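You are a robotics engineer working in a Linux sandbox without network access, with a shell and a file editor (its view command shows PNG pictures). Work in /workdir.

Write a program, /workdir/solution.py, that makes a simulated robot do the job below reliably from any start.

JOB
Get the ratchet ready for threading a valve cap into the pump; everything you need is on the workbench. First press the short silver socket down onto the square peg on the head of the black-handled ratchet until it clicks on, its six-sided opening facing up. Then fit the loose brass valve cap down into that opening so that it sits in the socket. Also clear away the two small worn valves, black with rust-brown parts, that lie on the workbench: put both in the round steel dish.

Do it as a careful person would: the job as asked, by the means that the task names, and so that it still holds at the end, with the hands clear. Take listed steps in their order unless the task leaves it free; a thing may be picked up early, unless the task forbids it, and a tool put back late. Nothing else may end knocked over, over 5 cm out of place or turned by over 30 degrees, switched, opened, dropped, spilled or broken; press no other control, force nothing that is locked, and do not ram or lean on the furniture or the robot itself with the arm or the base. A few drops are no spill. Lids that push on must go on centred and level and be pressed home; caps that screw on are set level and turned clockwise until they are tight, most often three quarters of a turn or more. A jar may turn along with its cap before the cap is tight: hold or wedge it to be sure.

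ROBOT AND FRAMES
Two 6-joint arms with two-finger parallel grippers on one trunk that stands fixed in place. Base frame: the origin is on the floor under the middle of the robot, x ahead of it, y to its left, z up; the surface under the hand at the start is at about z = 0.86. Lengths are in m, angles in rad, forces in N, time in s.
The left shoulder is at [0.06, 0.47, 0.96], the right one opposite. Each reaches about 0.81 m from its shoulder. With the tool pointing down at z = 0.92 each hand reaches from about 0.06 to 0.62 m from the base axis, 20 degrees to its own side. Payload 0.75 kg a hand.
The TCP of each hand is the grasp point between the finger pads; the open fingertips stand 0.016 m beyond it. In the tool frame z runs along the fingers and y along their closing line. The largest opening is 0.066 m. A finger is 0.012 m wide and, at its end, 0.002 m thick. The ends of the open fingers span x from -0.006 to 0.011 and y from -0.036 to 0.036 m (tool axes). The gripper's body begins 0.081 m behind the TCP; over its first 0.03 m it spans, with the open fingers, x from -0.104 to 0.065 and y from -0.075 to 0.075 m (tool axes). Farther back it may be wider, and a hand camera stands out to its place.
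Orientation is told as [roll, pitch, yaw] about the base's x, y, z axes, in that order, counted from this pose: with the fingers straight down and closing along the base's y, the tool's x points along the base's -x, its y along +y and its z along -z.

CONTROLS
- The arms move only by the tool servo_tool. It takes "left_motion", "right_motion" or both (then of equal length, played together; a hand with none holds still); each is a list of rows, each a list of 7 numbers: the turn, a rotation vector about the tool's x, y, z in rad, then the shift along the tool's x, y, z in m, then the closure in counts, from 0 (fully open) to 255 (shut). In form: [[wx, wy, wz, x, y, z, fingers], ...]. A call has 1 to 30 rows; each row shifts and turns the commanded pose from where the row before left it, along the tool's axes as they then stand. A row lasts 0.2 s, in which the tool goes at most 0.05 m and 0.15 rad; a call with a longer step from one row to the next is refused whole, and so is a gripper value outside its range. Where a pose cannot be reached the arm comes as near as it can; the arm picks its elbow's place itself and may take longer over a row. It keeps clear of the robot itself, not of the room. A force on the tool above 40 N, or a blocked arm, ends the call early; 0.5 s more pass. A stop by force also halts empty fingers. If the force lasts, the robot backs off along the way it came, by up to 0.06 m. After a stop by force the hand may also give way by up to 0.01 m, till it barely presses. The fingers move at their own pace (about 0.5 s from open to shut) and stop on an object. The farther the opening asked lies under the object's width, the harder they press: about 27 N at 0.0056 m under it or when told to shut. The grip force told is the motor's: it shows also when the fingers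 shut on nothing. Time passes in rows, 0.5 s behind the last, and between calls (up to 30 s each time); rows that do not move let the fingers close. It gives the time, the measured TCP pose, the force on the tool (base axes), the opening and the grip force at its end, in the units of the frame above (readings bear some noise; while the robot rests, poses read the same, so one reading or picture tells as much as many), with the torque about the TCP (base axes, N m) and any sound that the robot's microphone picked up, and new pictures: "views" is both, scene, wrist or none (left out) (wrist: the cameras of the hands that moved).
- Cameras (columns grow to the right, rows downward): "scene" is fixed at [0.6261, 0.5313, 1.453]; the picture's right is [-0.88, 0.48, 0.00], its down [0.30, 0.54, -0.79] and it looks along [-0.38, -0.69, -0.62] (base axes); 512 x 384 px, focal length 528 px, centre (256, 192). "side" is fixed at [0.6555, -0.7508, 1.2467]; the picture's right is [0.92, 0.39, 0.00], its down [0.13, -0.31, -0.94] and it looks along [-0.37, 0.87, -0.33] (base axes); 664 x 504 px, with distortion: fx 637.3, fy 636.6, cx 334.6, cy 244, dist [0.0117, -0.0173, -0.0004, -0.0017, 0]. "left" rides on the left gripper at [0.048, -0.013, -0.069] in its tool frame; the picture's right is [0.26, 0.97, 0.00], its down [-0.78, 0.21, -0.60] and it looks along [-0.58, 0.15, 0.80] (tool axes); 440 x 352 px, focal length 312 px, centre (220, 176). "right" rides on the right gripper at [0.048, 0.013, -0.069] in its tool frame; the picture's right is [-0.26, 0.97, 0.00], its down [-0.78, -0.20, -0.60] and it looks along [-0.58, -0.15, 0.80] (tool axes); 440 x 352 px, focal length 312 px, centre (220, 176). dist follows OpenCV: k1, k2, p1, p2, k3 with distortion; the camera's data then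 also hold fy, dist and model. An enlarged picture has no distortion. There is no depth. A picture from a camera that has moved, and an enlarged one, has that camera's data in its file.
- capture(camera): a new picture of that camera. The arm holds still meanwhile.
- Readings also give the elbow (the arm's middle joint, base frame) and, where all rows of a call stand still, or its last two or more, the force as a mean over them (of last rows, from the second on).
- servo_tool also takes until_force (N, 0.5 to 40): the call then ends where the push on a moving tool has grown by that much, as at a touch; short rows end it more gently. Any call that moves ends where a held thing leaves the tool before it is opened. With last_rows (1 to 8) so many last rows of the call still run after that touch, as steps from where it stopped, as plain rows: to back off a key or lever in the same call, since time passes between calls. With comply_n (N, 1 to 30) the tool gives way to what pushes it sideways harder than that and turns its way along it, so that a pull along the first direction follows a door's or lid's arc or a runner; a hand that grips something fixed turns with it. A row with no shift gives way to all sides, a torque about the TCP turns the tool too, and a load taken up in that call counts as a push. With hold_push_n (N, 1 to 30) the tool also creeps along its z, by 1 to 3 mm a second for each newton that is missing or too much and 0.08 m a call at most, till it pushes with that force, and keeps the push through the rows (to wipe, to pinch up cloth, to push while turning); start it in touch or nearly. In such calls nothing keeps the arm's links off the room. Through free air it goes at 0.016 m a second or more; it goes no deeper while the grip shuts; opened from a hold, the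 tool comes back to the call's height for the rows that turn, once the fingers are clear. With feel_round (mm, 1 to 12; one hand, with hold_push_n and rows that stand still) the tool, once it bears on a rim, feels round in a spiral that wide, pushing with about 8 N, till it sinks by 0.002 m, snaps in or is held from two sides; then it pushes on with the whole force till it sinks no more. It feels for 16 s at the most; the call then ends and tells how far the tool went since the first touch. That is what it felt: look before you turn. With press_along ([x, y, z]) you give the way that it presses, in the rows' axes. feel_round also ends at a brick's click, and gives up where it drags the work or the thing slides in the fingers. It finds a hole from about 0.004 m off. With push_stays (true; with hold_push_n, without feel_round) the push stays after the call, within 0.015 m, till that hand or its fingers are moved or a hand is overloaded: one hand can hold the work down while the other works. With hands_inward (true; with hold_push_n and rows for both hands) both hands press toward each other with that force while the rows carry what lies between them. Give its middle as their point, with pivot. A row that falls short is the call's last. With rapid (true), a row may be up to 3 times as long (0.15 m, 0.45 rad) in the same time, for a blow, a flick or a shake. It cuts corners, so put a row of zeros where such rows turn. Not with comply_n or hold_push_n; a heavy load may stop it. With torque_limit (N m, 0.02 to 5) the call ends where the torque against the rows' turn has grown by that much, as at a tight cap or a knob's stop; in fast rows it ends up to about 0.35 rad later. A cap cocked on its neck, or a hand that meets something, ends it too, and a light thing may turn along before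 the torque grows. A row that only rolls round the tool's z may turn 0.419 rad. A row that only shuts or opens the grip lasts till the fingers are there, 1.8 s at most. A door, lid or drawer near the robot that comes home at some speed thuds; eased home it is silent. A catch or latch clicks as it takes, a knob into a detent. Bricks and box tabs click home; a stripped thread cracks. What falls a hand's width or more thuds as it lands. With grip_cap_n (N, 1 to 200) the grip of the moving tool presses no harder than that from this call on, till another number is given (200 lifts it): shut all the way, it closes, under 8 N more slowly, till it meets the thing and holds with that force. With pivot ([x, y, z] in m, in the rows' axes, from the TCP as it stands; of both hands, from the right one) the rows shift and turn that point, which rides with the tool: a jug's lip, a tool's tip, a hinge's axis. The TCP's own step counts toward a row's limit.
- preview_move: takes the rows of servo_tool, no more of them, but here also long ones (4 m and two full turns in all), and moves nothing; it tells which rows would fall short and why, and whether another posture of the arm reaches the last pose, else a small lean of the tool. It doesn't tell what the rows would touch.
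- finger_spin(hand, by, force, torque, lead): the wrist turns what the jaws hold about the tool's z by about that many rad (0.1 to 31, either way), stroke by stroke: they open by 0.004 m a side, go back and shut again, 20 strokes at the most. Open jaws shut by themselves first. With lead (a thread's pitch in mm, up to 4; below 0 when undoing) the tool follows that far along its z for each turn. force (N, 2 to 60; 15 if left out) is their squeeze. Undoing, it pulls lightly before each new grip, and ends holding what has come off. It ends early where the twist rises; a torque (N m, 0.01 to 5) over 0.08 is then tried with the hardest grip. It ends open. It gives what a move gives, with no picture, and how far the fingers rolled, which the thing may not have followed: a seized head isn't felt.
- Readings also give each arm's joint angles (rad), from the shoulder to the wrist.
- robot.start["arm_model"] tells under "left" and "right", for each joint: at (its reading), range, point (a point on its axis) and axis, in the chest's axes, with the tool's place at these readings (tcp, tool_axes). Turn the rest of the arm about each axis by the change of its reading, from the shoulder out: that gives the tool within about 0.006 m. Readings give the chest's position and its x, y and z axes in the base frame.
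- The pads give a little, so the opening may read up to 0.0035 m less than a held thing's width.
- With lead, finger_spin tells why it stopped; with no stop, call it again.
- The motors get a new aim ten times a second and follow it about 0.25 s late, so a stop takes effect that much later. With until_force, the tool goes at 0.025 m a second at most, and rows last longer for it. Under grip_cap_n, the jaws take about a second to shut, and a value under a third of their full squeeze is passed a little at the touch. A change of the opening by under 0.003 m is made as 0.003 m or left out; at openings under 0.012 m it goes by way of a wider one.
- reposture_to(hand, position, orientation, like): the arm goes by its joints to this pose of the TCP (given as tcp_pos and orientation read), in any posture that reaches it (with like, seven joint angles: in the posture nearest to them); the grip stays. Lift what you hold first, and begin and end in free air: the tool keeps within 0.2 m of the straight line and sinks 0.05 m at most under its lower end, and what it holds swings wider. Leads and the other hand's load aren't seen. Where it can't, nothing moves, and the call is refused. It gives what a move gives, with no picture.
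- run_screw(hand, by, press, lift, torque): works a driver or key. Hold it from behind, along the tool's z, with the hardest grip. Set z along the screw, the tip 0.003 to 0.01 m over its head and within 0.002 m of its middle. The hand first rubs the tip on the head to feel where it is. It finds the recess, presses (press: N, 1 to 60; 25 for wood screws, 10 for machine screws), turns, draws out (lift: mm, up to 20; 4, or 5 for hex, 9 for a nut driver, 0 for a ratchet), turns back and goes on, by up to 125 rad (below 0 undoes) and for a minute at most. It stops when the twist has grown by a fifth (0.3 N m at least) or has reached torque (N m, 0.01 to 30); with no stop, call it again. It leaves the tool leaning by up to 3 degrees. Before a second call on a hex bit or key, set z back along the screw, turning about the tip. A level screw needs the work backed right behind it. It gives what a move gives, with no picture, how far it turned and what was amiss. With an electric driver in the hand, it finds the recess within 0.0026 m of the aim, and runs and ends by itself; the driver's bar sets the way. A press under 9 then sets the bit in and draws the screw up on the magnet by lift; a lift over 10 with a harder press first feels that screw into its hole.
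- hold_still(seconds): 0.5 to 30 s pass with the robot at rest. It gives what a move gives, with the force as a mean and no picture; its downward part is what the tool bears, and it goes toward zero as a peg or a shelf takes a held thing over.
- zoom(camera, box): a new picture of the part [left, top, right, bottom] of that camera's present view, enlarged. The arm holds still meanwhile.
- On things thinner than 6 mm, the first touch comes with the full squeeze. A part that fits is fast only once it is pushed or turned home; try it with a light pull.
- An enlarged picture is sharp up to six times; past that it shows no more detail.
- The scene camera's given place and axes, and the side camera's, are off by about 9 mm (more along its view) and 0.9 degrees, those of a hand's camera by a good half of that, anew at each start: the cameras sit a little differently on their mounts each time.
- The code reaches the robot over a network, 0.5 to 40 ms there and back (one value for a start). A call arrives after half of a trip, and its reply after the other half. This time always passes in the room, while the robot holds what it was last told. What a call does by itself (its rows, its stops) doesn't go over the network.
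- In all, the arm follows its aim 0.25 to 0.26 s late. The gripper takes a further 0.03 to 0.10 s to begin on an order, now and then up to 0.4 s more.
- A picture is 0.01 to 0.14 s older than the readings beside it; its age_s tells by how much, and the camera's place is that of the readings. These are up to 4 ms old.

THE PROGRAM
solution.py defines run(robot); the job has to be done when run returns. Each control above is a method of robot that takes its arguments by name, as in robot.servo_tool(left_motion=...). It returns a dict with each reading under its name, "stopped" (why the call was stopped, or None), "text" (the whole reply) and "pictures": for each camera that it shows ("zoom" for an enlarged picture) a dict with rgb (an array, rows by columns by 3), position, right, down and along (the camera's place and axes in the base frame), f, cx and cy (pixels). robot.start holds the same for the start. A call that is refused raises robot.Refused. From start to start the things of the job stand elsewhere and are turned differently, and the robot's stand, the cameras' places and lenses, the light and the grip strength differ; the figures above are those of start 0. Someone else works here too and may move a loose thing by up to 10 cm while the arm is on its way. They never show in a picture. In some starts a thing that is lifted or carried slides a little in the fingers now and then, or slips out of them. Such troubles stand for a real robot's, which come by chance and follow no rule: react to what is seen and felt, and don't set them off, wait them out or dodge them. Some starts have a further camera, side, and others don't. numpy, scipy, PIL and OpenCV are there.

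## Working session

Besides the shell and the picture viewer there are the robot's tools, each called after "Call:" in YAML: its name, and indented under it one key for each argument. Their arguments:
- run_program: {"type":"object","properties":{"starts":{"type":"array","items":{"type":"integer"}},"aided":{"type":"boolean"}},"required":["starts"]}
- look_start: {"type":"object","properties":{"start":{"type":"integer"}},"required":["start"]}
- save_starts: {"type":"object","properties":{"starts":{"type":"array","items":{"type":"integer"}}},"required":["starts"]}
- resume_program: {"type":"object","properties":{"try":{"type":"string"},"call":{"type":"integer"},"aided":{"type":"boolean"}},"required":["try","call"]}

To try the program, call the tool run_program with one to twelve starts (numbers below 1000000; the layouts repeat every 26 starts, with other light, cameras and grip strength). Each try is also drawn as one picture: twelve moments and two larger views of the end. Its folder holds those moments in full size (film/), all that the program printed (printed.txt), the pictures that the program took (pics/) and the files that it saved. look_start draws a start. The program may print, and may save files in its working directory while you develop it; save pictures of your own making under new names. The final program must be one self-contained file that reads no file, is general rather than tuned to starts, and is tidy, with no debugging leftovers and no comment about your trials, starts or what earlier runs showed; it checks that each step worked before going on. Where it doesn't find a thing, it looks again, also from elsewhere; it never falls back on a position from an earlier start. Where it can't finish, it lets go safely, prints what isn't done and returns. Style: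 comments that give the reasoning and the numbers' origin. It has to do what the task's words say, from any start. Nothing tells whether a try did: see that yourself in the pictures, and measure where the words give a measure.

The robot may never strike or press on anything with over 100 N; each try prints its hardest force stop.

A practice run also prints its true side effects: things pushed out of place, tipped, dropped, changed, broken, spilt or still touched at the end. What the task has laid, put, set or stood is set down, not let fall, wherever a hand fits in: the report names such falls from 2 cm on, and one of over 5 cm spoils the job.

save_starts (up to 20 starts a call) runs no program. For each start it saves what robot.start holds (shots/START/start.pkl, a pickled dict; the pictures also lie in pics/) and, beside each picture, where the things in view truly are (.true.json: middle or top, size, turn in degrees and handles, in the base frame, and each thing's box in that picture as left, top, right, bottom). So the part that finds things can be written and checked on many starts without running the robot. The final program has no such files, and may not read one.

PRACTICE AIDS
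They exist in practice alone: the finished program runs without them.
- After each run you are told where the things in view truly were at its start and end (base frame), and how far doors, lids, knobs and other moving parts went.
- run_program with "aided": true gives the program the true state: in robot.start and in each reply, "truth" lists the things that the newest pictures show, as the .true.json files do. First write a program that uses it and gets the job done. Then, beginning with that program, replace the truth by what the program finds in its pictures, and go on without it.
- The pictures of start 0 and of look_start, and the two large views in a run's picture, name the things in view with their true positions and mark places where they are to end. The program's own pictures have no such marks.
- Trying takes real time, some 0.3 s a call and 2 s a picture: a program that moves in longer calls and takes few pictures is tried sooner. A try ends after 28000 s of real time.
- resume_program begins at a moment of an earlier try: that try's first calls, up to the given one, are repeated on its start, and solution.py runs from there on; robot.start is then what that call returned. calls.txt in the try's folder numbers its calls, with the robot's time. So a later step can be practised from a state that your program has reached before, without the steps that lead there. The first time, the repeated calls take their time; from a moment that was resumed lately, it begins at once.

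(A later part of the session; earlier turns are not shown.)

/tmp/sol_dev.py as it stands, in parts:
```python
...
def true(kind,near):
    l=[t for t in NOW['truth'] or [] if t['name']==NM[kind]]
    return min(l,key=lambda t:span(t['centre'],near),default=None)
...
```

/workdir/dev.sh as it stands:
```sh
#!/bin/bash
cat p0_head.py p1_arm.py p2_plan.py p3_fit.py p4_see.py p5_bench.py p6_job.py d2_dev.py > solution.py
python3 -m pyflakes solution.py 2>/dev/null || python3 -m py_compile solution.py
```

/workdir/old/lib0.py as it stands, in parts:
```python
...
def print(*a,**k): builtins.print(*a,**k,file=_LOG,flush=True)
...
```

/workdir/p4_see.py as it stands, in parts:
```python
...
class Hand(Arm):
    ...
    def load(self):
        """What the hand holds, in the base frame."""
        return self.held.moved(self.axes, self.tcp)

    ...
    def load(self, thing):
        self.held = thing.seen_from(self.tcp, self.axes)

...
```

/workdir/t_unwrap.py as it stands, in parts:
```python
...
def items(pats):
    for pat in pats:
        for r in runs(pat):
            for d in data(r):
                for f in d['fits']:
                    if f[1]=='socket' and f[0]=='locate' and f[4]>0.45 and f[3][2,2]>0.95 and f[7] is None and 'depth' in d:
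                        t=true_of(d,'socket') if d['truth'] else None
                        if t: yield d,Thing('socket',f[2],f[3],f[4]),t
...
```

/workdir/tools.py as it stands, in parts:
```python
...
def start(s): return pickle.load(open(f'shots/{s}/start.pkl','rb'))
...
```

Call:
run_program:
  starts: [100,101,102,103,104,105,106,107,108,109]

```text
start 100: the program ran to its end; ended at 493 s after 438 calls; force stops 0; side effects: none; picture: runs/058_start100/film.png
truly, at the start (base frame, m): ratchet wrench drive middle [0.31, 0.042, 0.887], turned to -0.0 degrees (shut 0.0, open 360.0); brass valve cap middle [0.4, 0.127, 0.873], turned 115.0 degrees; wrench socket middle [0.454, 0.32, 0.876], turned 170.0 degrees; worn valve middle [0.462, -0.016, 0.869], turned -5.0 degrees; steel parts dish middle [0.42, -0.137, 0.881], turned -92.0 degrees; worn valve middle [0.371, 0.014, 0.869], turned 49.0 degrees; ratchet wrench reversing dial middle [0.31, 0.042, 0.863], turned to -0.0 degrees (shut 0.0, open 40.0); coupler sleeve middle [0.568, 0.218, 1.209], slid to -0.0 (shut 0.0, open 0.005); ratchet wrench middle [0.31, 0.153, 0.874], turned -90.0 degrees; wheel middle [0.543, -0.084, 0.962], turned to -0.0 degrees (shut 0.0, open 360.0); off button middle [0.566, -0.112, 1.194], slid to -0.0 (shut 0.0, open 0.004); on button middle [0.566, -0.112, 1.214], slid to -0.0 (shut 0.0, open 0.004); flat screwdriver middle [0.502, 0.467, 0.87], turned 1.0 degrees; pressure knob middle [0.639, 0.218, 1.279], turned to 0.0 degrees (shut 0.0, open 330.0); brass blanking plug middle [0.635, 0.083, 1.208], turned 0.0 degrees; torque setting grip middle [0.399, 0.559, 0.874], turned to 0.0 degrees (shut 0.0, open 300.0)
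truly, at the end (base frame, m): ratchet wrench drive middle [0.313, 0.04, 0.887], turned to -0.1 degrees (shut 0.0, open 360.0); brass valve cap middle [0.314, 0.039, 0.91], turned -26.0 degrees; wrench socket middle [0.313, 0.04, 0.898], turned 95.0 degrees; worn valve middle [0.411, -0.153, 0.883], turned 81.0 degrees; steel parts dish middle [0.42, -0.137, 0.881], turned -92.0 degrees; worn valve middle [0.446, -0.133, 0.883], turned -68.0 degrees; ratchet wrench middle [0.311, 0.151, 0.874], turned -89.0 degrees; coupler sleeve middle [0.568, 0.218, 1.209], slid to -0.0 (shut 0.0, open 0.005); off button middle [0.566, -0.112, 1.194], slid to -0.0 (shut 0.0, open 0.004); on button middle [0.566, -0.112, 1.214], slid to -0.0 (shut 0.0, open 0.004); flat screwdriver middle [0.502, 0.467, 0.87], turned 1.0 degrees; ratchet wrench reversing dial middle [0.313, 0.04, 0.863], turned to 0.3 degrees (shut 0.0, open 40.0); wheel middle [0.543, -0.084, 0.962], turned to -0.0 degrees (shut 0.0, open 360.0); torque setting grip middle [0.399, 0.559, 0.874], turned to 0.0 degrees (shut 0.0, open 300.0); pressure knob middle [0.639, 0.218, 1.279], turned to 0.0 degrees (shut 0.0, open 330.0); brass blanking plug middle [0.635, 0.083, 1.208], turned 0.0 degrees
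truly, parts that move: ratchet wrench drive turns from 0 (shut) to 360 (open) degrees: -0 at the start, -0.1 to -0 on the way, -0.1 at the end; ratchet wrench reversing dial turns from 0 (shut) to 40 (open) degrees: -0 at the start, -0 to 0.3 on the way, 0.3 at the end; coupler sleeve slides from 0 (shut) to 5 (open) mm: -0 at the start, -0 to -0 on the way, -0 at the end; wheel turns from 0 (shut) to 360 (open) degrees: -0 at the start, -0 to -0 on the way, -0 at the end; off button slides from 0 (shut) to 4 (open) mm: -0 at the start, -0 to -0 on the way, -0 at the end; on button slides from 0 (shut) to 4 (open) mm: -0 at the start, -0 to -0 on the way, -0 at the end; pressure knob turns from 0 (shut) to 330 (open) degrees: 0 at the start, 0 to 0 on the way, 0 at the end; torque setting grip turns from 0 (shut) to 300 (open) degrees: 0 at the start, 0 to 0 on the way, 0 at the end
Looking again: the cap is not where it was.
Looking again: the head of the ratchet cannot be made out.
Done: the socket has clicked on, the cap sits in it, and both valves are in the dish.

start 101: the program ran to its end; ended at 587 s after 497 calls; force stops 0; side effects: none; picture: runs/058_start101/film.png
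truly, at the start (base frame, m): ratchet wrench drive middle [0.31, 0.042, 0.887], turned to -0.0 degrees (shut 0.0, open 360.0); brass valve cap middle [0.408, 0.141, 0.873], turned 46.0 degrees; wrench socket middle [0.45, 0.259, 0.876], turned 136.0 degrees; worn valve middle [0.416, -0.054, 0.869], turned -34.0 degrees; steel parts dish middle [0.33, -0.217, 0.881], turned 140.0 degrees; worn valve middle [0.427, 0.055, 0.869], turned -44.0 degrees; coupler sleeve middle [0.568, 0.218, 1.209], slid to -0.0 (shut 0.0, open 0.005); ratchet wrench reversing dial middle [0.31, 0.042, 0.863], turned to -0.0 degrees (shut 0.0, open 40.0); flat screwdriver middle [0.502, 0.468, 0.87], turned 1.0 degrees; ratchet wrench middle [0.31, 0.153, 0.874], turned -90.0 degrees; wheel middle [0.543, -0.084, 0.962], turned to -0.0 degrees (shut 0.0, open 360.0); off button middle [0.566, -0.112, 1.194], slid to -0.0 (shut 0.0, open 0.004); on button middle [0.566, -0.112, 1.214], slid to -0.0 (shut 0.0, open 0.004); torque setting grip middle [0.398, 0.559, 0.874], turned to 0.0 degrees (shut 0.0, open 300.0); pressure knob middle [0.639, 0.218, 1.279], turned to 0.0 degrees (shut 0.0, open 330.0); relief valve middle [0.63, 0.061, 1.144], turned 0.0 degrees
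truly, at the end (base frame, m): ratchet wrench drive middle [0.311, 0.04, 0.887], turned to 5.0 degrees (shut 0.0, open 360.0); brass valve cap middle [0.31, 0.038, 0.91], turned 65.0 degrees; wrench socket middle [0.311, 0.04, 0.898], turned -170.0 degrees; worn valve middle [0.341, -0.191, 0.883], turned -31.0 degrees; steel parts dish middle [0.33, -0.217, 0.881], turned 140.0 degrees; worn valve middle [0.314, -0.23, 0.883], turned -43.0 degrees; ratchet wrench middle [0.31, 0.151, 0.874], turned -90.0 degrees; coupler sleeve middle [0.568, 0.218, 1.209], slid to -0.0 (shut 0.0, open 0.005); off button middle [0.566, -0.112, 1.194], slid to -0.0 (shut 0.0, open 0.004); on button middle [0.566, -0.112, 1.214], slid to -0.0 (shut 0.0, open 0.004); flat screwdriver middle [0.502, 0.468, 0.87], turned 1.0 degrees; warning tag middle [0.639, -0.255, 1.099], turned to -0.0 degrees (shut 0.0, open 80.0); ratchet wrench reversing dial middle [0.311, 0.04, 0.863], turned to 0.0 degrees (shut 0.0, open 40.0); wheel middle [0.543, -0.084, 0.962], turned to -0.0 degrees (shut 0.0, open 360.0); pressure knob middle [0.639, 0.218, 1.279], turned to 0.0 degrees (shut 0.0, open 330.0); relief valve middle [0.63, 0.061, 1.144], turned 0.0 degrees
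truly, parts that move: ratchet wrench drive turns from 0 (shut) to 360 (open) degrees: -0 at the start, -0.1 to 5.8 on the way, 5 at the end; coupler sleeve slides from 0 (shut) to 5 (open) mm: -0 at the start, -0 to -0 on the way, -0 at the end; ratchet wrench reversing dial turns from 0 (shut) to 40 (open) degrees: -0 at the start, -0 to 0.4 on the way, 0 at the end; wheel turns from 0 (shut) to 360 (open) degrees: -0 at the start, -0 to -0 on the way, -0 at the end; off button slides from 0 (shut) to 4 (open) mm: -0 at the start, -0 to -0 on the way, -0 at the end; on button slides from 0 (shut) to 4 (open) mm: -0 at the start, -0 to -0 on the way, -0 at the end; torque setting grip turns from 0 (shut) to 300 (open) degrees: 0 at the start, 0 to 0 on the way, 0 at the end; pressure knob turns from 0 (shut) to 330 (open) degrees: 0 at the start, 0 to 0 on the way, 0 at the end
Looking again: stopped in row 1 (left hand): the held thing left the tool; the commanded pose is now the measured one.
Looking again: no loose socket is to be seen.
Looking again: the socket is not where it was.
Done: the socket has clicked on, the cap sits in it, and both valves are in the dish.

start 102: the program ran to its end; ended at 289 s after 261 calls; force stops 0; side effects: none; picture: runs/058_start102/film.png
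truly, at the start (base frame, m): ratchet wrench drive middle [0.31, -0.008, 0.887], turned to -0.0 degrees (shut 0.0, open 360.0); brass valve cap middle [0.418, 0.093, 0.873], turned -50.0 degrees; wrench socket middle [0.428, 0.183, 0.876], turned 0.0 degrees; worn valve middle [0.37, 0.028, 0.869], turned -122.0 degrees; steel parts dish middle [0.421, -0.208, 0.881], turned -76.0 degrees; worn valve middle [0.474, 0.028, 0.869], turned 37.0 degrees; ratchet wrench middle [0.31, 0.103, 0.874], turned -90.0 degrees; ratchet wrench reversing dial middle [0.31, -0.008, 0.863], turned to -0.0 degrees (shut 0.0, open 40.0); coupler sleeve middle [0.568, 0.168, 1.209], slid to -0.0 (shut 0.0, open 0.005); wheel middle [0.543, -0.134, 0.962], turned to -0.0 degrees (shut 0.0, open 360.0); off button middle [0.566, -0.162, 1.194], slid to -0.0 (shut 0.0, open 0.004); on button middle [0.566, -0.162, 1.214], slid to -0.0 (shut 0.0, open 0.004); flat screwdriver middle [0.502, 0.417, 0.87], turned 1.0 degrees; relief valve middle [0.63, 0.011, 1.144], turned 0.0 degrees; brass blanking plug middle [0.635, 0.033, 1.208], turned 0.0 degrees; pressure knob middle [0.639, 0.168, 1.279], turned to 0.0 degrees (shut 0.0, open 330.0)
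truly, at the end (base frame, m): ratchet wrench drive middle [0.311, -0.009, 0.887], turned to 1.7 degrees (shut 0.0, open 360.0); brass valve cap middle [0.31, -0.01, 0.91], turned -56.0 degrees; wrench socket middle [0.311, -0.009, 0.898], turned 7.0 degrees; worn valve middle [0.439, -0.162, 0.883], turned 177.0 degrees; steel parts dish middle [0.421, -0.208, 0.881], turned -76.0 degrees; worn valve middle [0.423, -0.218, 0.883], turned -22.0 degrees; ratchet wrench middle [0.31, 0.102, 0.874], turned -90.0 degrees; off button middle [0.566, -0.162, 1.194], slid to -0.0 (shut 0.0, open 0.004); on button middle [0.566, -0.162, 1.214], slid to -0.0 (shut 0.0, open 0.004); coupler sleeve middle [0.568, 0.168, 1.209], slid to -0.0 (shut 0.0, open 0.005); flat screwdriver middle [0.502, 0.417, 0.87], turned 1.0 degrees; wheel middle [0.543, -0.134, 0.962], turned to -0.0 degrees (shut 0.0, open 360.0); torque setting grip middle [0.399, 0.509, 0.874], turned to 0.0 degrees (shut 0.0, open 300.0); warning tag middle [0.639, -0.306, 1.099], turned to -0.0 degrees (shut 0.0, open 80.0); ratchet wrench reversing dial middle [0.311, -0.009, 0.863], turned to -0.0 degrees (shut 0.0, open 40.0); pressure knob middle [0.639, 0.168, 1.279], turned to 0.0 degrees (shut 0.0, open 330.0)
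truly, parts that move: ratchet wrench drive turns from 0 (shut) to 360 (open) degrees: -0 at the start, -0.1 to 1.7 on the way, 1.7 at the end; ratchet wrench reversing dial turns from 0 (shut) to 40 (open) degrees: -0 at the start, -0 to 0.1 on the way, -0 at the end; coupler sleeve slides from 0 (shut) to 5 (open) mm: -0 at the start, -0 to -0 on the way, -0 at the end; wheel turns from 0 (shut) to 360 (open) degrees: -0 at the start, -0 to -0 on the way, -0 at the end; off button slides from 0 (shut) to 4 (open) mm: -0 at the start, -0 to -0 on the way, -0 at the end; on button slides from 0 (shut) to 4 (open) mm: -0 at the start, -0 to -0 on the way, -0 at the end; pressure knob turns from 0 (shut) to 330 (open) degrees: 0 at the start, 0 to 0 on the way, 0 at the end; warning tag turns from 0 (shut) to 80 (open) degrees: -0 at the start, -0 to -0 on the way, -0 at the end
Done: the socket has clicked on, the cap sits in it, and both valves are in the dish.

start 103: the program ran to its end; ended at 480 s after 409 calls; force stops 0; side effects: none; picture: runs/058_start103/film.png
truly, at the start (base frame, m): ratchet wrench drive middle [0.31, 0.042, 0.887], turned to -0.0 degrees (shut 0.0, open 360.0); brass valve cap middle [0.261, 0.199, 0.873], turned 66.0 degrees; wrench socket middle [0.397, 0.317, 0.876], turned -3.0 degrees; worn valve middle [0.454, 0.096, 0.869], turned 119.0 degrees; steel parts dish middle [0.35, -0.109, 0.881], turned -43.0 degrees; worn valve middle [0.48, -0.045, 0.869], turned -164.0 degrees; ratchet wrench reversing dial middle [0.31, 0.042, 0.863], turned to -0.0 degrees (shut 0.0, open 40.0); wheel middle [0.543, -0.084, 0.962], turned to -0.0 degrees (shut 0.0, open 360.0); ratchet wrench middle [0.31, 0.153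, 0.874], turned -90.0 degrees; coupler sleeve middle [0.568, 0.218, 1.209], slid to -0.0 (shut 0.0, open 0.005); off button middle [0.566, -0.112, 1.194], slid to -0.0 (shut 0.0, open 0.004); on button middle [0.566, -0.112, 1.214], slid to -0.0 (shut 0.0, open 0.004); relief valve middle [0.63, 0.061, 1.144], turned 0.0 degrees; pressure knob middle [0.639, 0.218, 1.279], turned to 0.0 degrees (shut 0.0, open 330.0); brass blanking plug middle [0.635, 0.083, 1.208], turned 0.0 degrees; flat screwdriver middle [0.502, 0.467, 0.87], turned 1.0 degrees
truly, at the end (base frame, m): ratchet wrench drive middle [0.308, 0.039, 0.887], turned to 0.3 degrees (shut 0.0, open 360.0); brass valve cap middle [0.308, 0.039, 0.909], turned 126.0 degrees; wrench socket middle [0.308, 0.039, 0.898], turned 6.0 degrees; worn valve middle [0.387, -0.119, 0.883], turned 126.0 degrees; steel parts dish middle [0.35, -0.109, 0.881], turned -42.0 degrees; worn valve middle [0.35, -0.129, 0.883], turned 165.0 degrees; ratchet wrench middle [0.308, 0.15, 0.874], turned -90.0 degrees; coupler sleeve middle [0.568, 0.218, 1.209], slid to -0.0 (shut 0.0, open 0.005); off button middle [0.566, -0.112, 1.194], slid to -0.0 (shut 0.0, open 0.004); on button middle [0.566, -0.112, 1.214], slid to -0.0 (shut 0.0, open 0.004); warning tag middle [0.639, -0.256, 1.099], turned to -0.0 degrees (shut 0.0, open 80.0); ratchet wrench reversing dial middle [0.308, 0.039, 0.863], turned to -0.0 degrees (shut 0.0, open 40.0); wheel middle [0.543, -0.084, 0.962], turned to -0.0 degrees (shut 0.0, open 360.0); pressure knob middle [0.639, 0.218, 1.279], turned to 0.0 degrees (shut 0.0, open 330.0); relief valve middle [0.63, 0.061, 1.144], turned 0.0 degrees; brass blanking plug middle [0.635, 0.083, 1.208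], turned 0.0 degrees
truly, parts that move: ratchet wrench drive turns from 0 (shut) to 360 (open) degrees: -0 at the start, -0.1 to 0.3 on the way, 0.3 at the end; ratchet wrench reversing dial turns from 0 (shut) to 40 (open) degrees: -0 at the start, -0 to -0 on the way, -0 at the end; wheel turns from 0 (shut) to 360 (open) degrees: -0 at the start, -0 to -0 on the way, -0 at the end; coupler sleeve slides from 0 (shut) to 5 (open) mm: -0 at the start, -0 to -0 on the way, -0 at the end; off button slides from 0 (shut) to 4 (open) mm: -0 at the start, -0 to -0 on the way, -0 at the end; on button slides from 0 (shut) to 4 (open) mm: -0 at the start, -0 to -0 on the way, -0 at the end; pressure knob turns from 0 (shut) to 330 (open) degrees: 0 at the start, 0 to 0 on the way, 0 at the end; warning tag turns from 0 (shut) to 80 (open) degrees: -0 at the start, -0 to -0 on the way, -0 at the end
Looking again: stopped in row 4 (left hand): the held thing left the tool; the commanded pose is now the measured one.
Looking again: stopped in row 1 (left hand): the held thing left the tool; the commanded pose is now the measured one.
Done: the socket has clicked on, the cap sits in it, and both valves are in the dish.

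start 104: the program ran to its end; ended at 371 s after 321 calls; force stops 0; side effects: none; picture: runs/058_start104/film.png
truly, at the start (base frame, m): ratchet wrench drive middle [0.36, 0.042, 0.887], turned to -0.0 degrees (shut 0.0, open 360.0); brass valve cap middle [0.516, 0.066, 0.873], turned -172.0 degrees; wrench socket middle [0.417, 0.13, 0.876], turned -42.0 degrees; worn valve middle [0.41, -0.048, 0.869], turned 50.0 degrees; steel parts dish middle [0.414, -0.218, 0.881], turned -31.0 degrees; worn valve middle [0.412, 0.04, 0.869], turned -33.0 degrees; ratchet wrench middle [0.36, 0.153, 0.874], turned -90.0 degrees; ratchet wrench reversing dial middle [0.36, 0.042, 0.863], turned to -0.0 degrees (shut 0.0, open 40.0); wheel middle [0.593, -0.084, 0.962], turned to -0.0 degrees (shut 0.0, open 360.0); off button middle [0.616, -0.112, 1.194], slid to -0.0 (shut 0.0, open 0.004); on button middle [0.616, -0.112, 1.214], slid to -0.0 (shut 0.0, open 0.004); coupler sleeve middle [0.618, 0.218, 1.209], slid to -0.0 (shut 0.0, open 0.005); relief valve middle [0.68, 0.061, 1.144], turned 0.0 degrees; brass blanking plug middle [0.685, 0.083, 1.208], turned 0.0 degrees; warning tag middle [0.689, -0.256, 1.099], turned to -0.0 degrees (shut 0.0, open 80.0)
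truly, at the end (base frame, m): ratchet wrench drive middle [0.363, 0.041, 0.887], turned to 0.2 degrees (shut 0.0, open 360.0); brass valve cap middle [0.361, 0.039, 0.91], turned 95.0 degrees; wrench socket middle [0.363, 0.041, 0.898], turned -84.0 degrees; worn valve middle [0.43, -0.195, 0.883], turned 50.0 degrees; steel parts dish middle [0.414, -0.218, 0.881], turned -31.0 degrees; worn valve middle [0.406, -0.237, 0.883], turned 61.0 degrees; ratchet wrench middle [0.362, 0.152, 0.874], turned -89.0 degrees; coupler sleeve middle [0.618, 0.218, 1.209], slid to -0.0 (shut 0.0, open 0.005); ratchet wrench reversing dial middle [0.363, 0.041, 0.863], turned to 0.1 degrees (shut 0.0, open 40.0); flat screwdriver middle [0.552, 0.467, 0.87], turned 1.0 degrees; off button middle [0.616, -0.112, 1.194], slid to -0.0 (shut 0.0, open 0.004); on button middle [0.616, -0.112, 1.214], slid to -0.0 (shut 0.0, open 0.004); torque setting grip middle [0.449, 0.559, 0.874], turned to 0.0 degrees (shut 0.0, open 300.0); wheel middle [0.593, -0.084, 0.962], turned to -0.0 degrees (shut 0.0, open 360.0); warning tag middle [0.689, -0.256, 1.099], turned to -0.0 degrees (shut 0.0, open 80.0); pressure knob middle [0.689, 0.218, 1.279], turned to 0.0 degrees (shut 0.0, open 330.0)
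truly, parts that move: ratchet wrench drive turns from 0 (shut) to 360 (open) degrees: -0 at the start, -0.1 to 0.2 on the way, 0.2 at the end; ratchet wrench reversing dial turns from 0 (shut) to 40 (open) degrees: -0 at the start, -0 to 0.1 on the way, 0.1 at the end; wheel turns from 0 (shut) to 360 (open) degrees: -0 at the start, -0 to -0 on the way, -0 at the end; off button slides from 0 (shut) to 4 (open) mm: -0 at the start, -0 to -0 on the way, -0 at the end; on button slides from 0 (shut) to 4 (open) mm: -0 at the start, -0 to -0 on the way, -0 at the end; coupler sleeve slides from 0 (shut) to 5 (open) mm: -0 at the start, -0 to -0 on the way, -0 at the end; warning tag turns from 0 (shut) to 80 (open) degrees: -0 at the start, -0 to -0 on the way, -0 at the end; pressure knob turns from 0 (shut) to 330 (open) degrees: 0 at the start, 0 to 0 on the way, 0 at the end
Looking again: the cap is not where it was.
Done: the socket has clicked on, the cap sits in it, and both valves are in the dish.

start 105: the program ran to its end; ended at 334 s after 300 calls; force stops 0; side effects: none; picture: runs/058_start105/film.png
truly, at the start (base frame, m): ratchet wrench drive middle [0.31, -0.058, 0.887], turned to -0.0 degrees (shut 0.0, open 360.0); brass valve cap middle [0.459, 0.075, 0.873], turned -94.0 degrees; wrench socket middle [0.449, 0.008, 0.876], turned 50.0 degrees; worn valve middle [0.417, -0.053, 0.869], turned 163.0 degrees; steel parts dish middle [0.38, -0.228, 0.881], turned 1.0 degrees; worn valve middle [0.471, -0.048, 0.869], turned -9.0 degrees; ratchet wrench middle [0.31, 0.053, 0.874], turned -90.0 degrees; wheel middle [0.543, -0.184, 0.962], turned to -0.0 degrees (shut 0.0, open 360.0); off button middle [0.566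, -0.212, 1.194], slid to -0.0 (shut 0.0, open 0.004); on button middle [0.566, -0.212, 1.214], slid to -0.0 (shut 0.0, open 0.004); coupler sleeve middle [0.568, 0.118, 1.209], slid to -0.0 (shut 0.0, open 0.005); relief valve middle [0.63, -0.039, 1.144], turned 0.0 degrees; brass blanking plug middle [0.635, -0.017, 1.208], turned 0.0 degrees; flat screwdriver middle [0.502, 0.367, 0.87], turned 1.0 degrees; pressure washer middle [0.725, -0.079, 1.315], turned -90.0 degrees
truly, at the end (base frame, m): ratchet wrench drive middle [0.309, -0.058, 0.887], turned to 4.5 degrees (shut 0.0, open 360.0); brass valve cap middle [0.311, -0.059, 0.91], turned -137.0 degrees; wrench socket middle [0.309, -0.058, 0.898], turned 103.0 degrees; worn valve middle [0.392, -0.207, 0.883], turned 163.0 degrees; steel parts dish middle [0.38, -0.228, 0.881], turned 1.0 degrees; worn valve middle [0.364, -0.251, 0.883], turned 51.0 degrees; off button middle [0.566, -0.212, 1.194], slid to -0.0 (shut 0.0, open 0.004); on button middle [0.566, -0.212, 1.214], slid to -0.0 (shut 0.0, open 0.004); flat screwdriver middle [0.502, 0.367, 0.87], turned 1.0 degrees; wheel middle [0.543, -0.184, 0.962], turned to -0.0 degrees (shut 0.0, open 360.0); ratchet wrench middle [0.31, 0.053, 0.874], turned -90.0 degrees; coupler sleeve middle [0.568, 0.118, 1.209], slid to -0.0 (shut 0.0, open 0.005); relief valve middle [0.63, -0.039, 1.144], turned 0.0 degrees
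truly, parts that move: ratchet wrench drive turns from 0 (shut) to 360 (open) degrees: -0 at the start, -0 to 4.5 on the way, 4.5 at the end; wheel turns from 0 (shut) to 360 (open) degrees: -0 at the start, -0 to -0 on the way, -0 at the end; off button slides from 0 (shut) to 4 (open) mm: -0 at the start, -0 to -0 on the way, -0 at the end; on button slides from 0 (shut) to 4 (open) mm: -0 at the start, -0 to -0 on the way, -0 at the end; coupler sleeve slides from 0 (shut) to 5 (open) mm: -0 at the start, -0 to -0 on the way, -0 at the end; torque setting grip turns from 0 (shut) to 300 (open) degrees: 0 at the start, 0 to 0 on the way, 0 at the end; pliers handle turns from 0 (shut) to 24 (open) degrees: 16 at the start, 16 to 16 on the way, 16 at the end; ratchet wrench reversing dial turns from 0 (shut) to 40 (open) degrees: -0 at the start, -0 to -0 on the way, 0 at the end
Looking again: the socket is not where it was.
Done: the socket has clicked on, the cap sits in it, and both valves are in the dish.

start 106: the program ran to its end; ended at 301 s after 285 calls; force stops 0; side effects: none; picture: runs/058_start106/film.png
truly, at the start (base frame, m): ratchet wrench drive middle [0.31, -0.008, 0.887], turned to -0.0 degrees (shut 0.0, open 360.0); brass valve cap middle [0.401, 0.074, 0.873], turned 63.0 degrees; wrench socket middle [0.46, 0.225, 0.876], turned -172.0 degrees; worn valve middle [0.343, -0.071, 0.869], turned 104.0 degrees; steel parts dish middle [0.436, -0.203, 0.881], turned -138.0 degrees; worn valve middle [0.39, 0.117, 0.869], turned -7.0 degrees; ratchet wrench reversing dial middle [0.31, -0.008, 0.863], turned to -0.0 degrees (shut 0.0, open 40.0); ratchet wrench middle [0.31, 0.103, 0.874], turned -90.0 degrees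; coupler sleeve middle [0.568, 0.168, 1.209], slid to -0.0 (shut 0.0, open 0.005); wheel middle [0.543, -0.134, 0.962], turned to -0.0 degrees (shut 0.0, open 360.0); flat screwdriver middle [0.502, 0.417, 0.87], turned 1.0 degrees; off button middle [0.566, -0.162, 1.194], slid to -0.0 (shut 0.0, open 0.004); on button middle [0.566, -0.162, 1.214], slid to -0.0 (shut 0.0, open 0.004); pressure knob middle [0.639, 0.168, 1.279], turned to 0.0 degrees (shut 0.0, open 330.0); torque setting grip middle [0.399, 0.509, 0.874], turned to 0.0 degrees (shut 0.0, open 300.0); relief valve middle [0.63, 0.011, 1.144], turned 0.0 degrees
truly, at the end (base frame, m): ratchet wrench drive middle [0.312, -0.009, 0.887], turned to 2.1 degrees (shut 0.0, open 360.0); brass valve cap middle [0.311, -0.009, 0.909], turned 69.0 degrees; wrench socket middle [0.312, -0.009, 0.898], turned -171.0 degrees; worn valve middle [0.422, -0.221, 0.883], turned 101.0 degrees; steel parts dish middle [0.436, -0.203, 0.881], turned -138.0 degrees; worn valve middle [0.448, -0.185, 0.883], turned -91.0 degrees; ratchet wrench middle [0.311, 0.102, 0.874], turned -90.0 degrees; off button middle [0.566, -0.162, 1.194], slid to -0.0 (shut 0.0, open 0.004); coupler sleeve middle [0.568, 0.168, 1.209], slid to -0.0 (shut 0.0, open 0.005); on button middle [0.566, -0.162, 1.214], slid to -0.0 (shut 0.0, open 0.004); flat screwdriver middle [0.502, 0.417, 0.87], turned 1.0 degrees; wheel middle [0.543, -0.134, 0.962], turned to -0.0 degrees (shut 0.0, open 360.0); torque setting grip middle [0.399, 0.509, 0.874], turned to 0.0 degrees (shut 0.0, open 300.0); warning tag middle [0.639, -0.306, 1.099], turned to -0.0 degrees (shut 0.0, open 80.0); ratchet wrench reversing dial middle [0.312, -0.009, 0.863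], turned to -0.0 degrees (shut 0.0, open 40.0); long-nose pliers middle [0.403, 0.587, 0.866], turned 8.0 degrees
truly, parts that move: ratchet wrench drive turns from 0 (shut) to 360 (open) degrees: -0 at the start, -0 to 2.1 on the way, 2.1 at the end; ratchet wrench reversing dial turns from 0 (shut) to 40 (open) degrees: -0 at the start, -0 to 0.4 on the way, -0 at the end; coupler sleeve slides from 0 (shut) to 5 (open) mm: -0 at the start, -0 to -0 on the way, -0 at the end; wheel turns from 0 (shut) to 360 (open) degrees: -0 at the start, -0 to -0 on the way, -0 at the end; off button slides from 0 (shut) to 4 (open) mm: -0 at the start, -0 to -0 on the way, -0 at the end; on button slides from 0 (shut) to 4 (open) mm: -0 at the start, -0 to -0 on the way, -0 at the end; pressure knob turns from 0 (shut) to 330 (open) degrees: 0 at the start, 0 to 0 on the way, 0 at the end; torque setting grip turns from 0 (shut) to 300 (open) degrees: 0 at the start, 0 to 0 on the way, 0 at the end
Done: the socket has clicked on, the cap sits in it, and both valves are in the dish.

start 107: the program ran to its end; ended at 264 s after 244 calls; force stops 0; side effects: none; picture: runs/058_start107/film.png
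truly, at the start (base frame, m): ratchet wrench drive middle [0.31, -0.008, 0.887], turned to -0.0 degrees (shut 0.0, open 360.0); brass valve cap middle [0.47, -0.029, 0.873], turned 65.0 degrees; wrench socket middle [0.437, 0.114, 0.876], turned 17.0 degrees; worn valve middle [0.365, 0.052, 0.869], turned -133.0 degrees; steel parts dish middle [0.397, -0.202, 0.881], turned 42.0 degrees; worn valve middle [0.413, -0.02, 0.869], turned 11.0 degrees; ratchet wrench middle [0.31, 0.103, 0.874], turned -90.0 degrees; wheel middle [0.543, -0.134, 0.962], turned to -0.0 degrees (shut 0.0, open 360.0); off button middle [0.566, -0.162, 1.194], slid to -0.0 (shut 0.0, open 0.004); on button middle [0.566, -0.162, 1.214], slid to -0.0 (shut 0.0, open 0.004); relief valve middle [0.63, 0.011, 1.144], turned 0.0 degrees; brass blanking plug middle [0.635, 0.033, 1.208], turned 0.0 degrees; warning tag middle [0.639, -0.306, 1.099], turned to -0.0 degrees (shut 0.0, open 80.0)
truly, at the end (base frame, m): ratchet wrench drive middle [0.313, -0.011, 0.887], turned to 0.0 degrees (shut 0.0, open 360.0); brass valve cap middle [0.315, -0.012, 0.91], turned 64.0 degrees; wrench socket middle [0.313, -0.011, 0.898], turned 5.0 degrees; worn valve middle [0.385, -0.219, 0.883], turned -90.0 degrees; steel parts dish middle [0.397, -0.202, 0.881], turned 42.0 degrees; worn valve middle [0.406, -0.178, 0.883], turned 10.0 degrees; ratchet wrench middle [0.313, 0.1, 0.874], turned -90.0 degrees; off button middle [0.566, -0.162, 1.194], slid to -0.0 (shut 0.0, open 0.004); on button middle [0.566, -0.162, 1.214], slid to -0.0 (shut 0.0, open 0.004); wheel middle [0.543, -0.134, 0.962], turned to -0.0 degrees (shut 0.0, open 360.0); warning tag middle [0.639, -0.306, 1.099], turned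 to -0.0 degrees (shut 0.0, open 80.0)
truly, parts that move: ratchet wrench drive turns from 0 (shut) to 360 (open) degrees: -0 at the start, -0.1 to -0 on the way, 0 at the end; wheel turns from 0 (shut) to 360 (open) degrees: -0 at the start, -0 to -0 on the way, -0 at the end; off button slides from 0 (shut) to 4 (open) mm: -0 at the start, -0 to -0 on the way, -0 at the end; on button slides from 0 (shut) to 4 (open) mm: -0 at the start, -0 to -0 on the way, -0 at the end; warning tag turns from 0 (shut) to 80 (open) degrees: -0 at the start, -0 to -0 on the way, -0 at the end; torque setting grip turns from 0 (shut) to 300 (open) degrees: 0 at the start, 0 to 0 on the way, 0 at the end; ratchet wrench reversing dial turns from 0 (shut) to 40 (open) degrees: -0 at the start, -0 to 1.3 on the way, 1.2 at the end; pliers handle turns from 0 (shut) to 24 (open) degrees: 16 at the start, 16 to 16 on the way, 16 at the end
Done: the socket has clicked on, the cap sits in it, and both valves are in the dish.

start 108: the program ran to its end; ended at 280 s after 257 calls; force stops 0; side effects: none; picture: runs/058_start108/film.png
truly, at the start (base frame, m): ratchet wrench drive middle [0.36, 0.042, 0.887], turned to -0.0 degrees (shut 0.0, open 360.0); brass valve cap middle [0.508, 0.103, 0.873], turned 84.0 degrees; wrench socket middle [0.472, 0.291, 0.876], turned 92.0 degrees; worn valve middle [0.525, -0.084, 0.869], turned -170.0 degrees; steel parts dish middle [0.417, -0.189, 0.881], turned -3.0 degrees; worn valve middle [0.39, -0.034, 0.869], turned -31.0 degrees; ratchet wrench middle [0.36, 0.153, 0.874], turned -90.0 degrees; ratchet wrench reversing dial middle [0.36, 0.042, 0.863], turned to -0.0 degrees (shut 0.0, open 40.0);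 coupler sleeve middle [0.618, 0.218, 1.209], slid to -0.0 (shut 0.0, open 0.005); wheel middle [0.593, -0.084, 0.962], turned to -0.0 degrees (shut 0.0, open 360.0); flat screwdriver middle [0.552, 0.468, 0.87], turned 1.0 degrees; off button middle [0.616, -0.112, 1.194], slid to -0.0 (shut 0.0, open 0.004); on button middle [0.616, -0.112, 1.214], slid to -0.0 (shut 0.0, open 0.004); brass blanking plug middle [0.685, 0.083, 1.208], turned 0.0 degrees; pressure knob middle [0.689, 0.218, 1.279], turned to 0.0 degrees (shut 0.0, open 330.0)
truly, at the end (base frame, m): ratchet wrench drive middle [0.363, 0.041, 0.887], turned to 1.3 degrees (shut 0.0, open 360.0); brass valve cap middle [0.362, 0.039, 0.91], turned 36.0 degrees; wrench socket middle [0.363, 0.041, 0.898], turned 98.0 degrees; worn valve middle [0.402, -0.171, 0.883], turned -84.0 degrees; steel parts dish middle [0.417, -0.189, 0.881], turned -3.0 degrees; worn valve middle [0.447, -0.19, 0.883], turned -52.0 degrees; ratchet wrench middle [0.362, 0.152, 0.874], turned -89.0 degrees; coupler sleeve middle [0.618, 0.218, 1.209], slid to -0.0 (shut 0.0, open 0.005); ratchet wrench reversing dial middle [0.363, 0.041, 0.863], turned to 0.2 degrees (shut 0.0, open 40.0); off button middle [0.616, -0.112, 1.194], slid to -0.0 (shut 0.0, open 0.004); on button middle [0.616, -0.112, 1.214], slid to -0.0 (shut 0.0, open 0.004); wheel middle [0.593, -0.084, 0.962], turned to -0.0 degrees (shut 0.0, open 360.0); warning tag middle [0.689, -0.255, 1.099], turned to -0.0 degrees (shut 0.0, open 80.0)
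truly, parts that move: ratchet wrench drive turns from 0 (shut) to 360 (open) degrees: -0 at the start, -0.1 to 1.3 on the way, 1.3 at the end; ratchet wrench reversing dial turns from 0 (shut) to 40 (open) degrees: -0 at the start, -0 to 0.3 on the way, 0.2 at the end; coupler sleeve slides from 0 (shut) to 5 (open) mm: -0 at the start, -0 to -0 on the way, -0 at the end; wheel turns from 0 (shut) to 360 (open) degrees: -0 at the start, -0 to -0 on the way, -0 at the end; off button slides from 0 (shut) to 4 (open) mm: -0 at the start, -0 to -0 on the way, -0 at the end; on button slides from 0 (shut) to 4 (open) mm: -0 at the start, -0 to -0 on the way, -0 at the end; pressure knob turns from 0 (shut) to 330 (open) degrees: 0 at the start, 0 to 0 on the way, 0 at the end; warning tag turns from 0 (shut) to 80 (open) degrees: -0 at the start, -0 to -0 on the way, -0 at the end
Done: the socket has clicked on, the cap sits in it, and both valves are in the dish.

start 109: the program ran to its end; ended at 267 s after 242 calls; force stops 0; side effects: none; picture: runs/058_start109/film.png
truly, at the start (base frame, m): ratchet wrench drive middle [0.31, -0.008, 0.887], turned to -0.0 degrees (shut 0.0, open 360.0); brass valve cap middle [0.398, 0.214, 0.873], turned -8.0 degrees; wrench socket middle [0.457, 0.096, 0.876], turned -2.0 degrees; worn valve middle [0.384, -0.057, 0.869], turned 123.0 degrees; steel parts dish middle [0.375, -0.185, 0.881], turned 159.0 degrees; worn valve middle [0.465, 0.005, 0.869], turned 157.0 degrees; ratchet wrench middle [0.31, 0.103, 0.874], turned -90.0 degrees; wheel middle [0.543, -0.134, 0.962], turned to -0.0 degrees (shut 0.0, open 360.0); off button middle [0.566, -0.162, 1.194], slid to -0.0 (shut 0.0,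 open 0.004); coupler sleeve middle [0.568, 0.168, 1.209], slid to -0.0 (shut 0.0, open 0.005); on button middle [0.566, -0.162, 1.214], slid to -0.0 (shut 0.0, open 0.004); relief valve middle [0.63, 0.011, 1.144], turned 0.0 degrees; brass blanking plug middle [0.635, 0.033, 1.208], turned 0.0 degrees; flat screwdriver middle [0.502, 0.417, 0.87], turned 1.0 degrees; warning tag middle [0.639, -0.306, 1.099], turned to -0.0 degrees (shut 0.0, open 80.0); pressure knob middle [0.639, 0.168, 1.279], turned to 0.0 degrees (shut 0.0, open 330.0)
truly, at the end (base frame, m): ratchet wrench drive middle [0.312, -0.009, 0.887], turned to 14.4 degrees (shut 0.0, open 360.0); brass valve cap middle [0.312, -0.009, 0.909], turned -37.0 degrees; wrench socket middle [0.312, -0.009, 0.898], turned 23.0 degrees; worn valve middle [0.387, -0.163, 0.883], turned 124.0 degrees; steel parts dish middle [0.375, -0.185, 0.881], turned 159.0 degrees; worn valve middle [0.366, -0.201, 0.883], turned 157.0 degrees; ratchet wrench middle [0.311, 0.102, 0.874], turned -89.0 degrees; off button middle [0.566, -0.162, 1.194], slid to -0.0 (shut 0.0, open 0.004); coupler sleeve middle [0.568, 0.168, 1.209], slid to -0.0 (shut 0.0, open 0.005); on button middle [0.566, -0.162, 1.214], slid to -0.0 (shut 0.0, open 0.004); flat screwdriver middle [0.502, 0.417, 0.87], turned 1.0 degrees; wheel middle [0.543, -0.134, 0.962], turned to -0.0 degrees (shut 0.0, open 360.0); torque setting grip middle [0.399, 0.509, 0.874], turned to 0.0 degrees (shut 0.0, open 300.0); warning tag middle [0.639, -0.306, 1.099], turned to -0.0 degrees (shut 0.0, open 80.0); long-nose pliers middle [0.403, 0.587, 0.866], turned 8.0 degrees; pressure knob middle [0.639, 0.168, 1.279], turned to 0.0 degrees (shut 0.0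, open 330.0)
truly, parts that move: ratchet wrench drive turns from 0 (shut) to 360 (open) degrees: -0 at the start, -0 to 14.4 on the way, 14.4 at the end; wheel turns from 0 (shut) to 360 (open) degrees: -0 at the start, -0 to -0 on the way, -0 at the end; off button slides from 0 (shut) to 4 (open) mm: -0 at the start, -0 to -0 on the way, -0 at the end; coupler sleeve slides from 0 (shut) to 5 (open) mm: -0 at the start, -0 to -0 on the way, -0 at the end; on button slides from 0 (shut) to 4 (open) mm: -0 at the start, -0 to -0 on the way, -0 at the end; warning tag turns from 0 (shut) to 80 (open) degrees: -0 at the start, -0 to -0 on the way, -0 at the end; pressure knob turns from 0 (shut) to 330 (open) degrees: 0 at the start, 0 to 0 on the way, 0 at the end; torque setting grip turns from 0 (shut) to 300 (open) degrees: 0 at the start, 0 to 0 on the way, 0 at the end
Done: the socket has clicked on, the cap sits in it, and both valves are in the dish.
```

View /workdir/runs/058_start101/film.png

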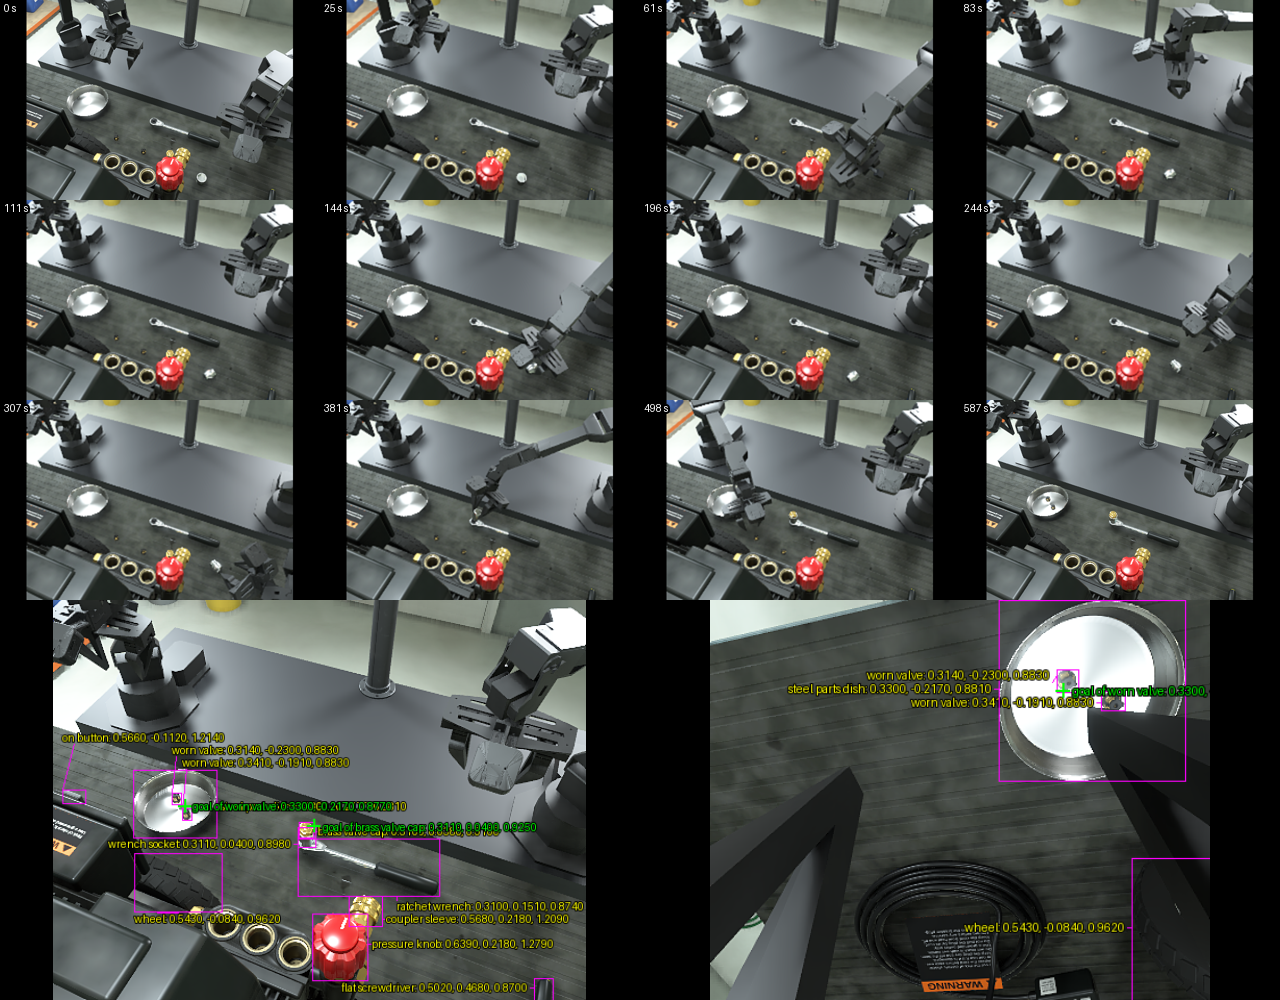

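```bash
cd /workdir && ls runs/058_start101 runs/058_start101/film; ls runs/058_start101/pics | tail -12
```

```text
runs/058_start101:
calls.txt
film
film.png
pics
printed.txt
solution.py

runs/058_start101/film:
00_0s.png
01_25s.png
02_61s.png
03_83s.png
04_111s.png
05_144s.png
06_196s.png
07_244s.png
08_307s.png
09_381s.png
10_498s.png
11_587s.png
522_right.json
522_right.png
534_right.json
534_right.png
539_zoom.json
539_zoom.png
540_zoom.json
540_zoom.png
541_zoom.json
541_zoom.png
542_zoom.json
542_zoom.png
```

```bash
cd /workdir && ls shots | head -30 | tr '\n' ' '; ls shots/0/pics; python3 - <<'E'
import json,glob
f=sorted(glob.glob('shots/0/pics/*scene*.true.json'))[0]
d=json.load(open(f))
print(type(d), d.keys() if isinstance(d,dict) else len(d))
for t in (d if isinstance(d,list) else d.get('things',[])):
    if any(k in t['name'] for k in ('socket','valve cap','dish','goal','worn')): print(t)
E
grep -l goal -r shots start0 2>/dev/null | head -3
```

```text
0 1 10 11 12 13 14 15 16 17 18 19 2 20 21 22 23 24 25 26 27 28 29 3 30 31 32 33 34 35 000_left.json
000_left.png
000_left.true.json
000_right.json
000_right.png
000_right.true.json
000_scene.json
000_scene.png
000_scene.true.json
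000_side.json
000_side.png
000_side.true.json
<class 'dict'> dict_keys(['time_s', 'things'])
{'name': 'brass valve cap', 'centre': [0.516, 0.066, 0.873], 'size': [0.025, 0.022, 0.025], 'yaw': -172.0, 'tilt': 0, 'foot_top_z': [0.86, 0.885], 'box': [148, 295, 165, 317]}
{'name': 'wrench socket', 'centre': [0.417, 0.13, 0.876], 'size': [0.032, 0.029, 0.032], 'yaw': -42.0, 'tilt': 0, 'foot_top_z': [0.86, 0.892], 'box': [230, 296, 253, 326]}
{'name': 'worn valve', 'centre': [0.41, -0.048, 0.869], 'size': [0.016, 0.016, 0.018], 'yaw': 50.0, 'tilt': 0, 'foot_top_z': [0.86, 0.878], 'box': [189, 228, 200, 242]}
{'name': 'steel parts dish', 'centre': [0.414, -0.218, 0.881], 'size': [0.15, 0.146, 0.042], 'yaw': -31.0, 'tilt': 0, 'foot_top_z': [0.86, 0.902], 'box': [110, 141, 195, 200]}
{'name': 'worn valve', 'centre': [0.412, 0.04, 0.869], 'size': [0.016, 0.016, 0.018], 'yaw': -33.0, 'tilt': 0, 'foot_top_z': [0.86, 0.878], 'box': [211, 264, 222, 279]}
shots/9/start.pkl
shots/2/start.pkl
shots/11/start.pkl
```

View /workdir/runs/058_start101/pics/542_zoom.png

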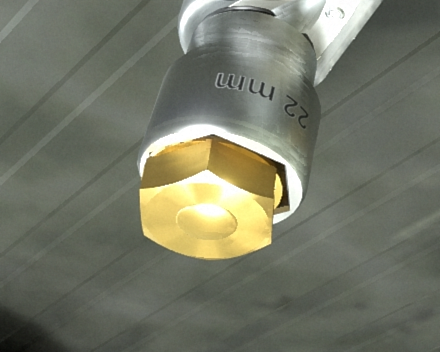

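```bash
cd /workdir && python3 - <<'E'
import pickle,re
d=pickle.load(open('shots/9/start.pkl','rb'))
print(d.keys())
s=repr({k:v for k,v in d.items() if k!='pictures'})
for m in re.finditer('goal',s): print(s[max(0,m.start()-150):m.end()+200]);print('--')
E
grep -c goal shots/9/start.pkl; ls runs | tail -70 | tr '\n' ' '; ls pics | head -20
```

```text
dict_keys(['stopped', 'text', 'clock', 'left_tcp_pos', 'left_orientation', 'left_contact_force', 'left_ft_torque', 'left_opening', 'left_grip_force', 'left_joint angles', 'left_elbow', 'right_tcp_pos', 'right_orientation', 'right_contact_force', 'right_ft_torque', 'right_opening', 'right_grip_force', 'right_joint angles', 'right_elbow', 'chest position', 'chest axes', 'pictures', 'arm_model'])
1
040_start6 041_start16 042_start12 042_start14 042_start18 042_start20 042_start22 042_start9 043_start14 044_start16 045_start19 046_start10 046_start14 046_start2 046_start21 046_start23 046_start24 046_start25 046_start28 047_start10 048_start29 048_start30 048_start36 048_start42 048_start43 048_start45 048_start47 048_start51 049_start29 050_start31 050_start32 050_start33 050_start34 050_start35 050_start37 050_start38 050_start55 051_start37 052_start37 053_start37 054_start37 055_start27 055_start37 055_start39 055_start40 055_start41 055_start44 055_start46 055_start51 056_start44 057_start46 057_start48 057_start49 057_start50 057_start52 057_start53 057_start54 057_start56 057_start57 057_start58 058_start100 058_start101 058_start102 058_start103 058_start104 058_start105 058_start106 058_start107 058_start108 058_start109 
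```

View /workdir/start0/pics/000_side.png

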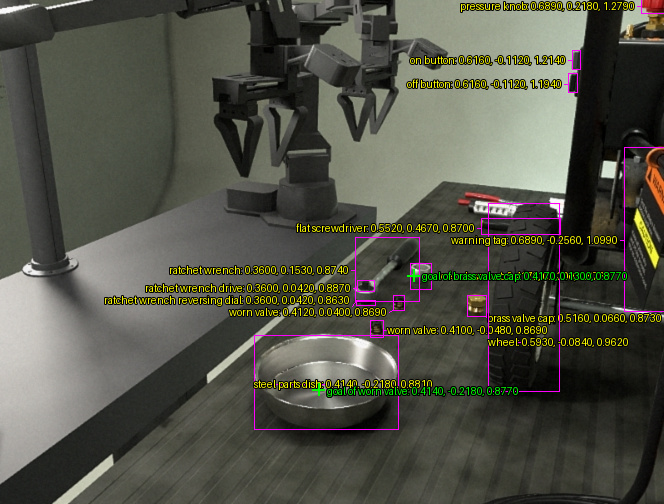

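```bash
cd /workdir && cp solution.py old/final_058.py && ./dev.sh && cat rs.py
```

```text
import sys,glob,re
for r in sorted(glob.glob(f'runs/{sys.argv[1]}_*'),key=lambda s:int(s.split('start')[1])):
    try: L=open(r+'/log.txt').read().split('\n')
    except FileNotFoundError: print(r,'no log');continue
    ev=[]
    for l in L:
        t=l[:5].strip()
        if 'SETBACK' in l: ev.append(t+':'+l.split('SETBACK')[1][:60].strip())
        elif ' thread ' in l: ev.append('T'+l.split()[2])
        elif ' seat ' in l: ev.append('S')
        elif ' store ' in l: ev.append('V')
        elif ' aside ' in l: ev.append('a')
        elif 'Error' in l or 'Traceback' in l: ev.append('CRASH '+l[:100])
        elif 'HEARD' in l and 'snap' not in l: ev.append('('+l.split('heard:')[1].strip()[:20]+')')
        elif ' END ' in l: ev.append(l.strip())
    print(r[5:],' '.join(ev))
```

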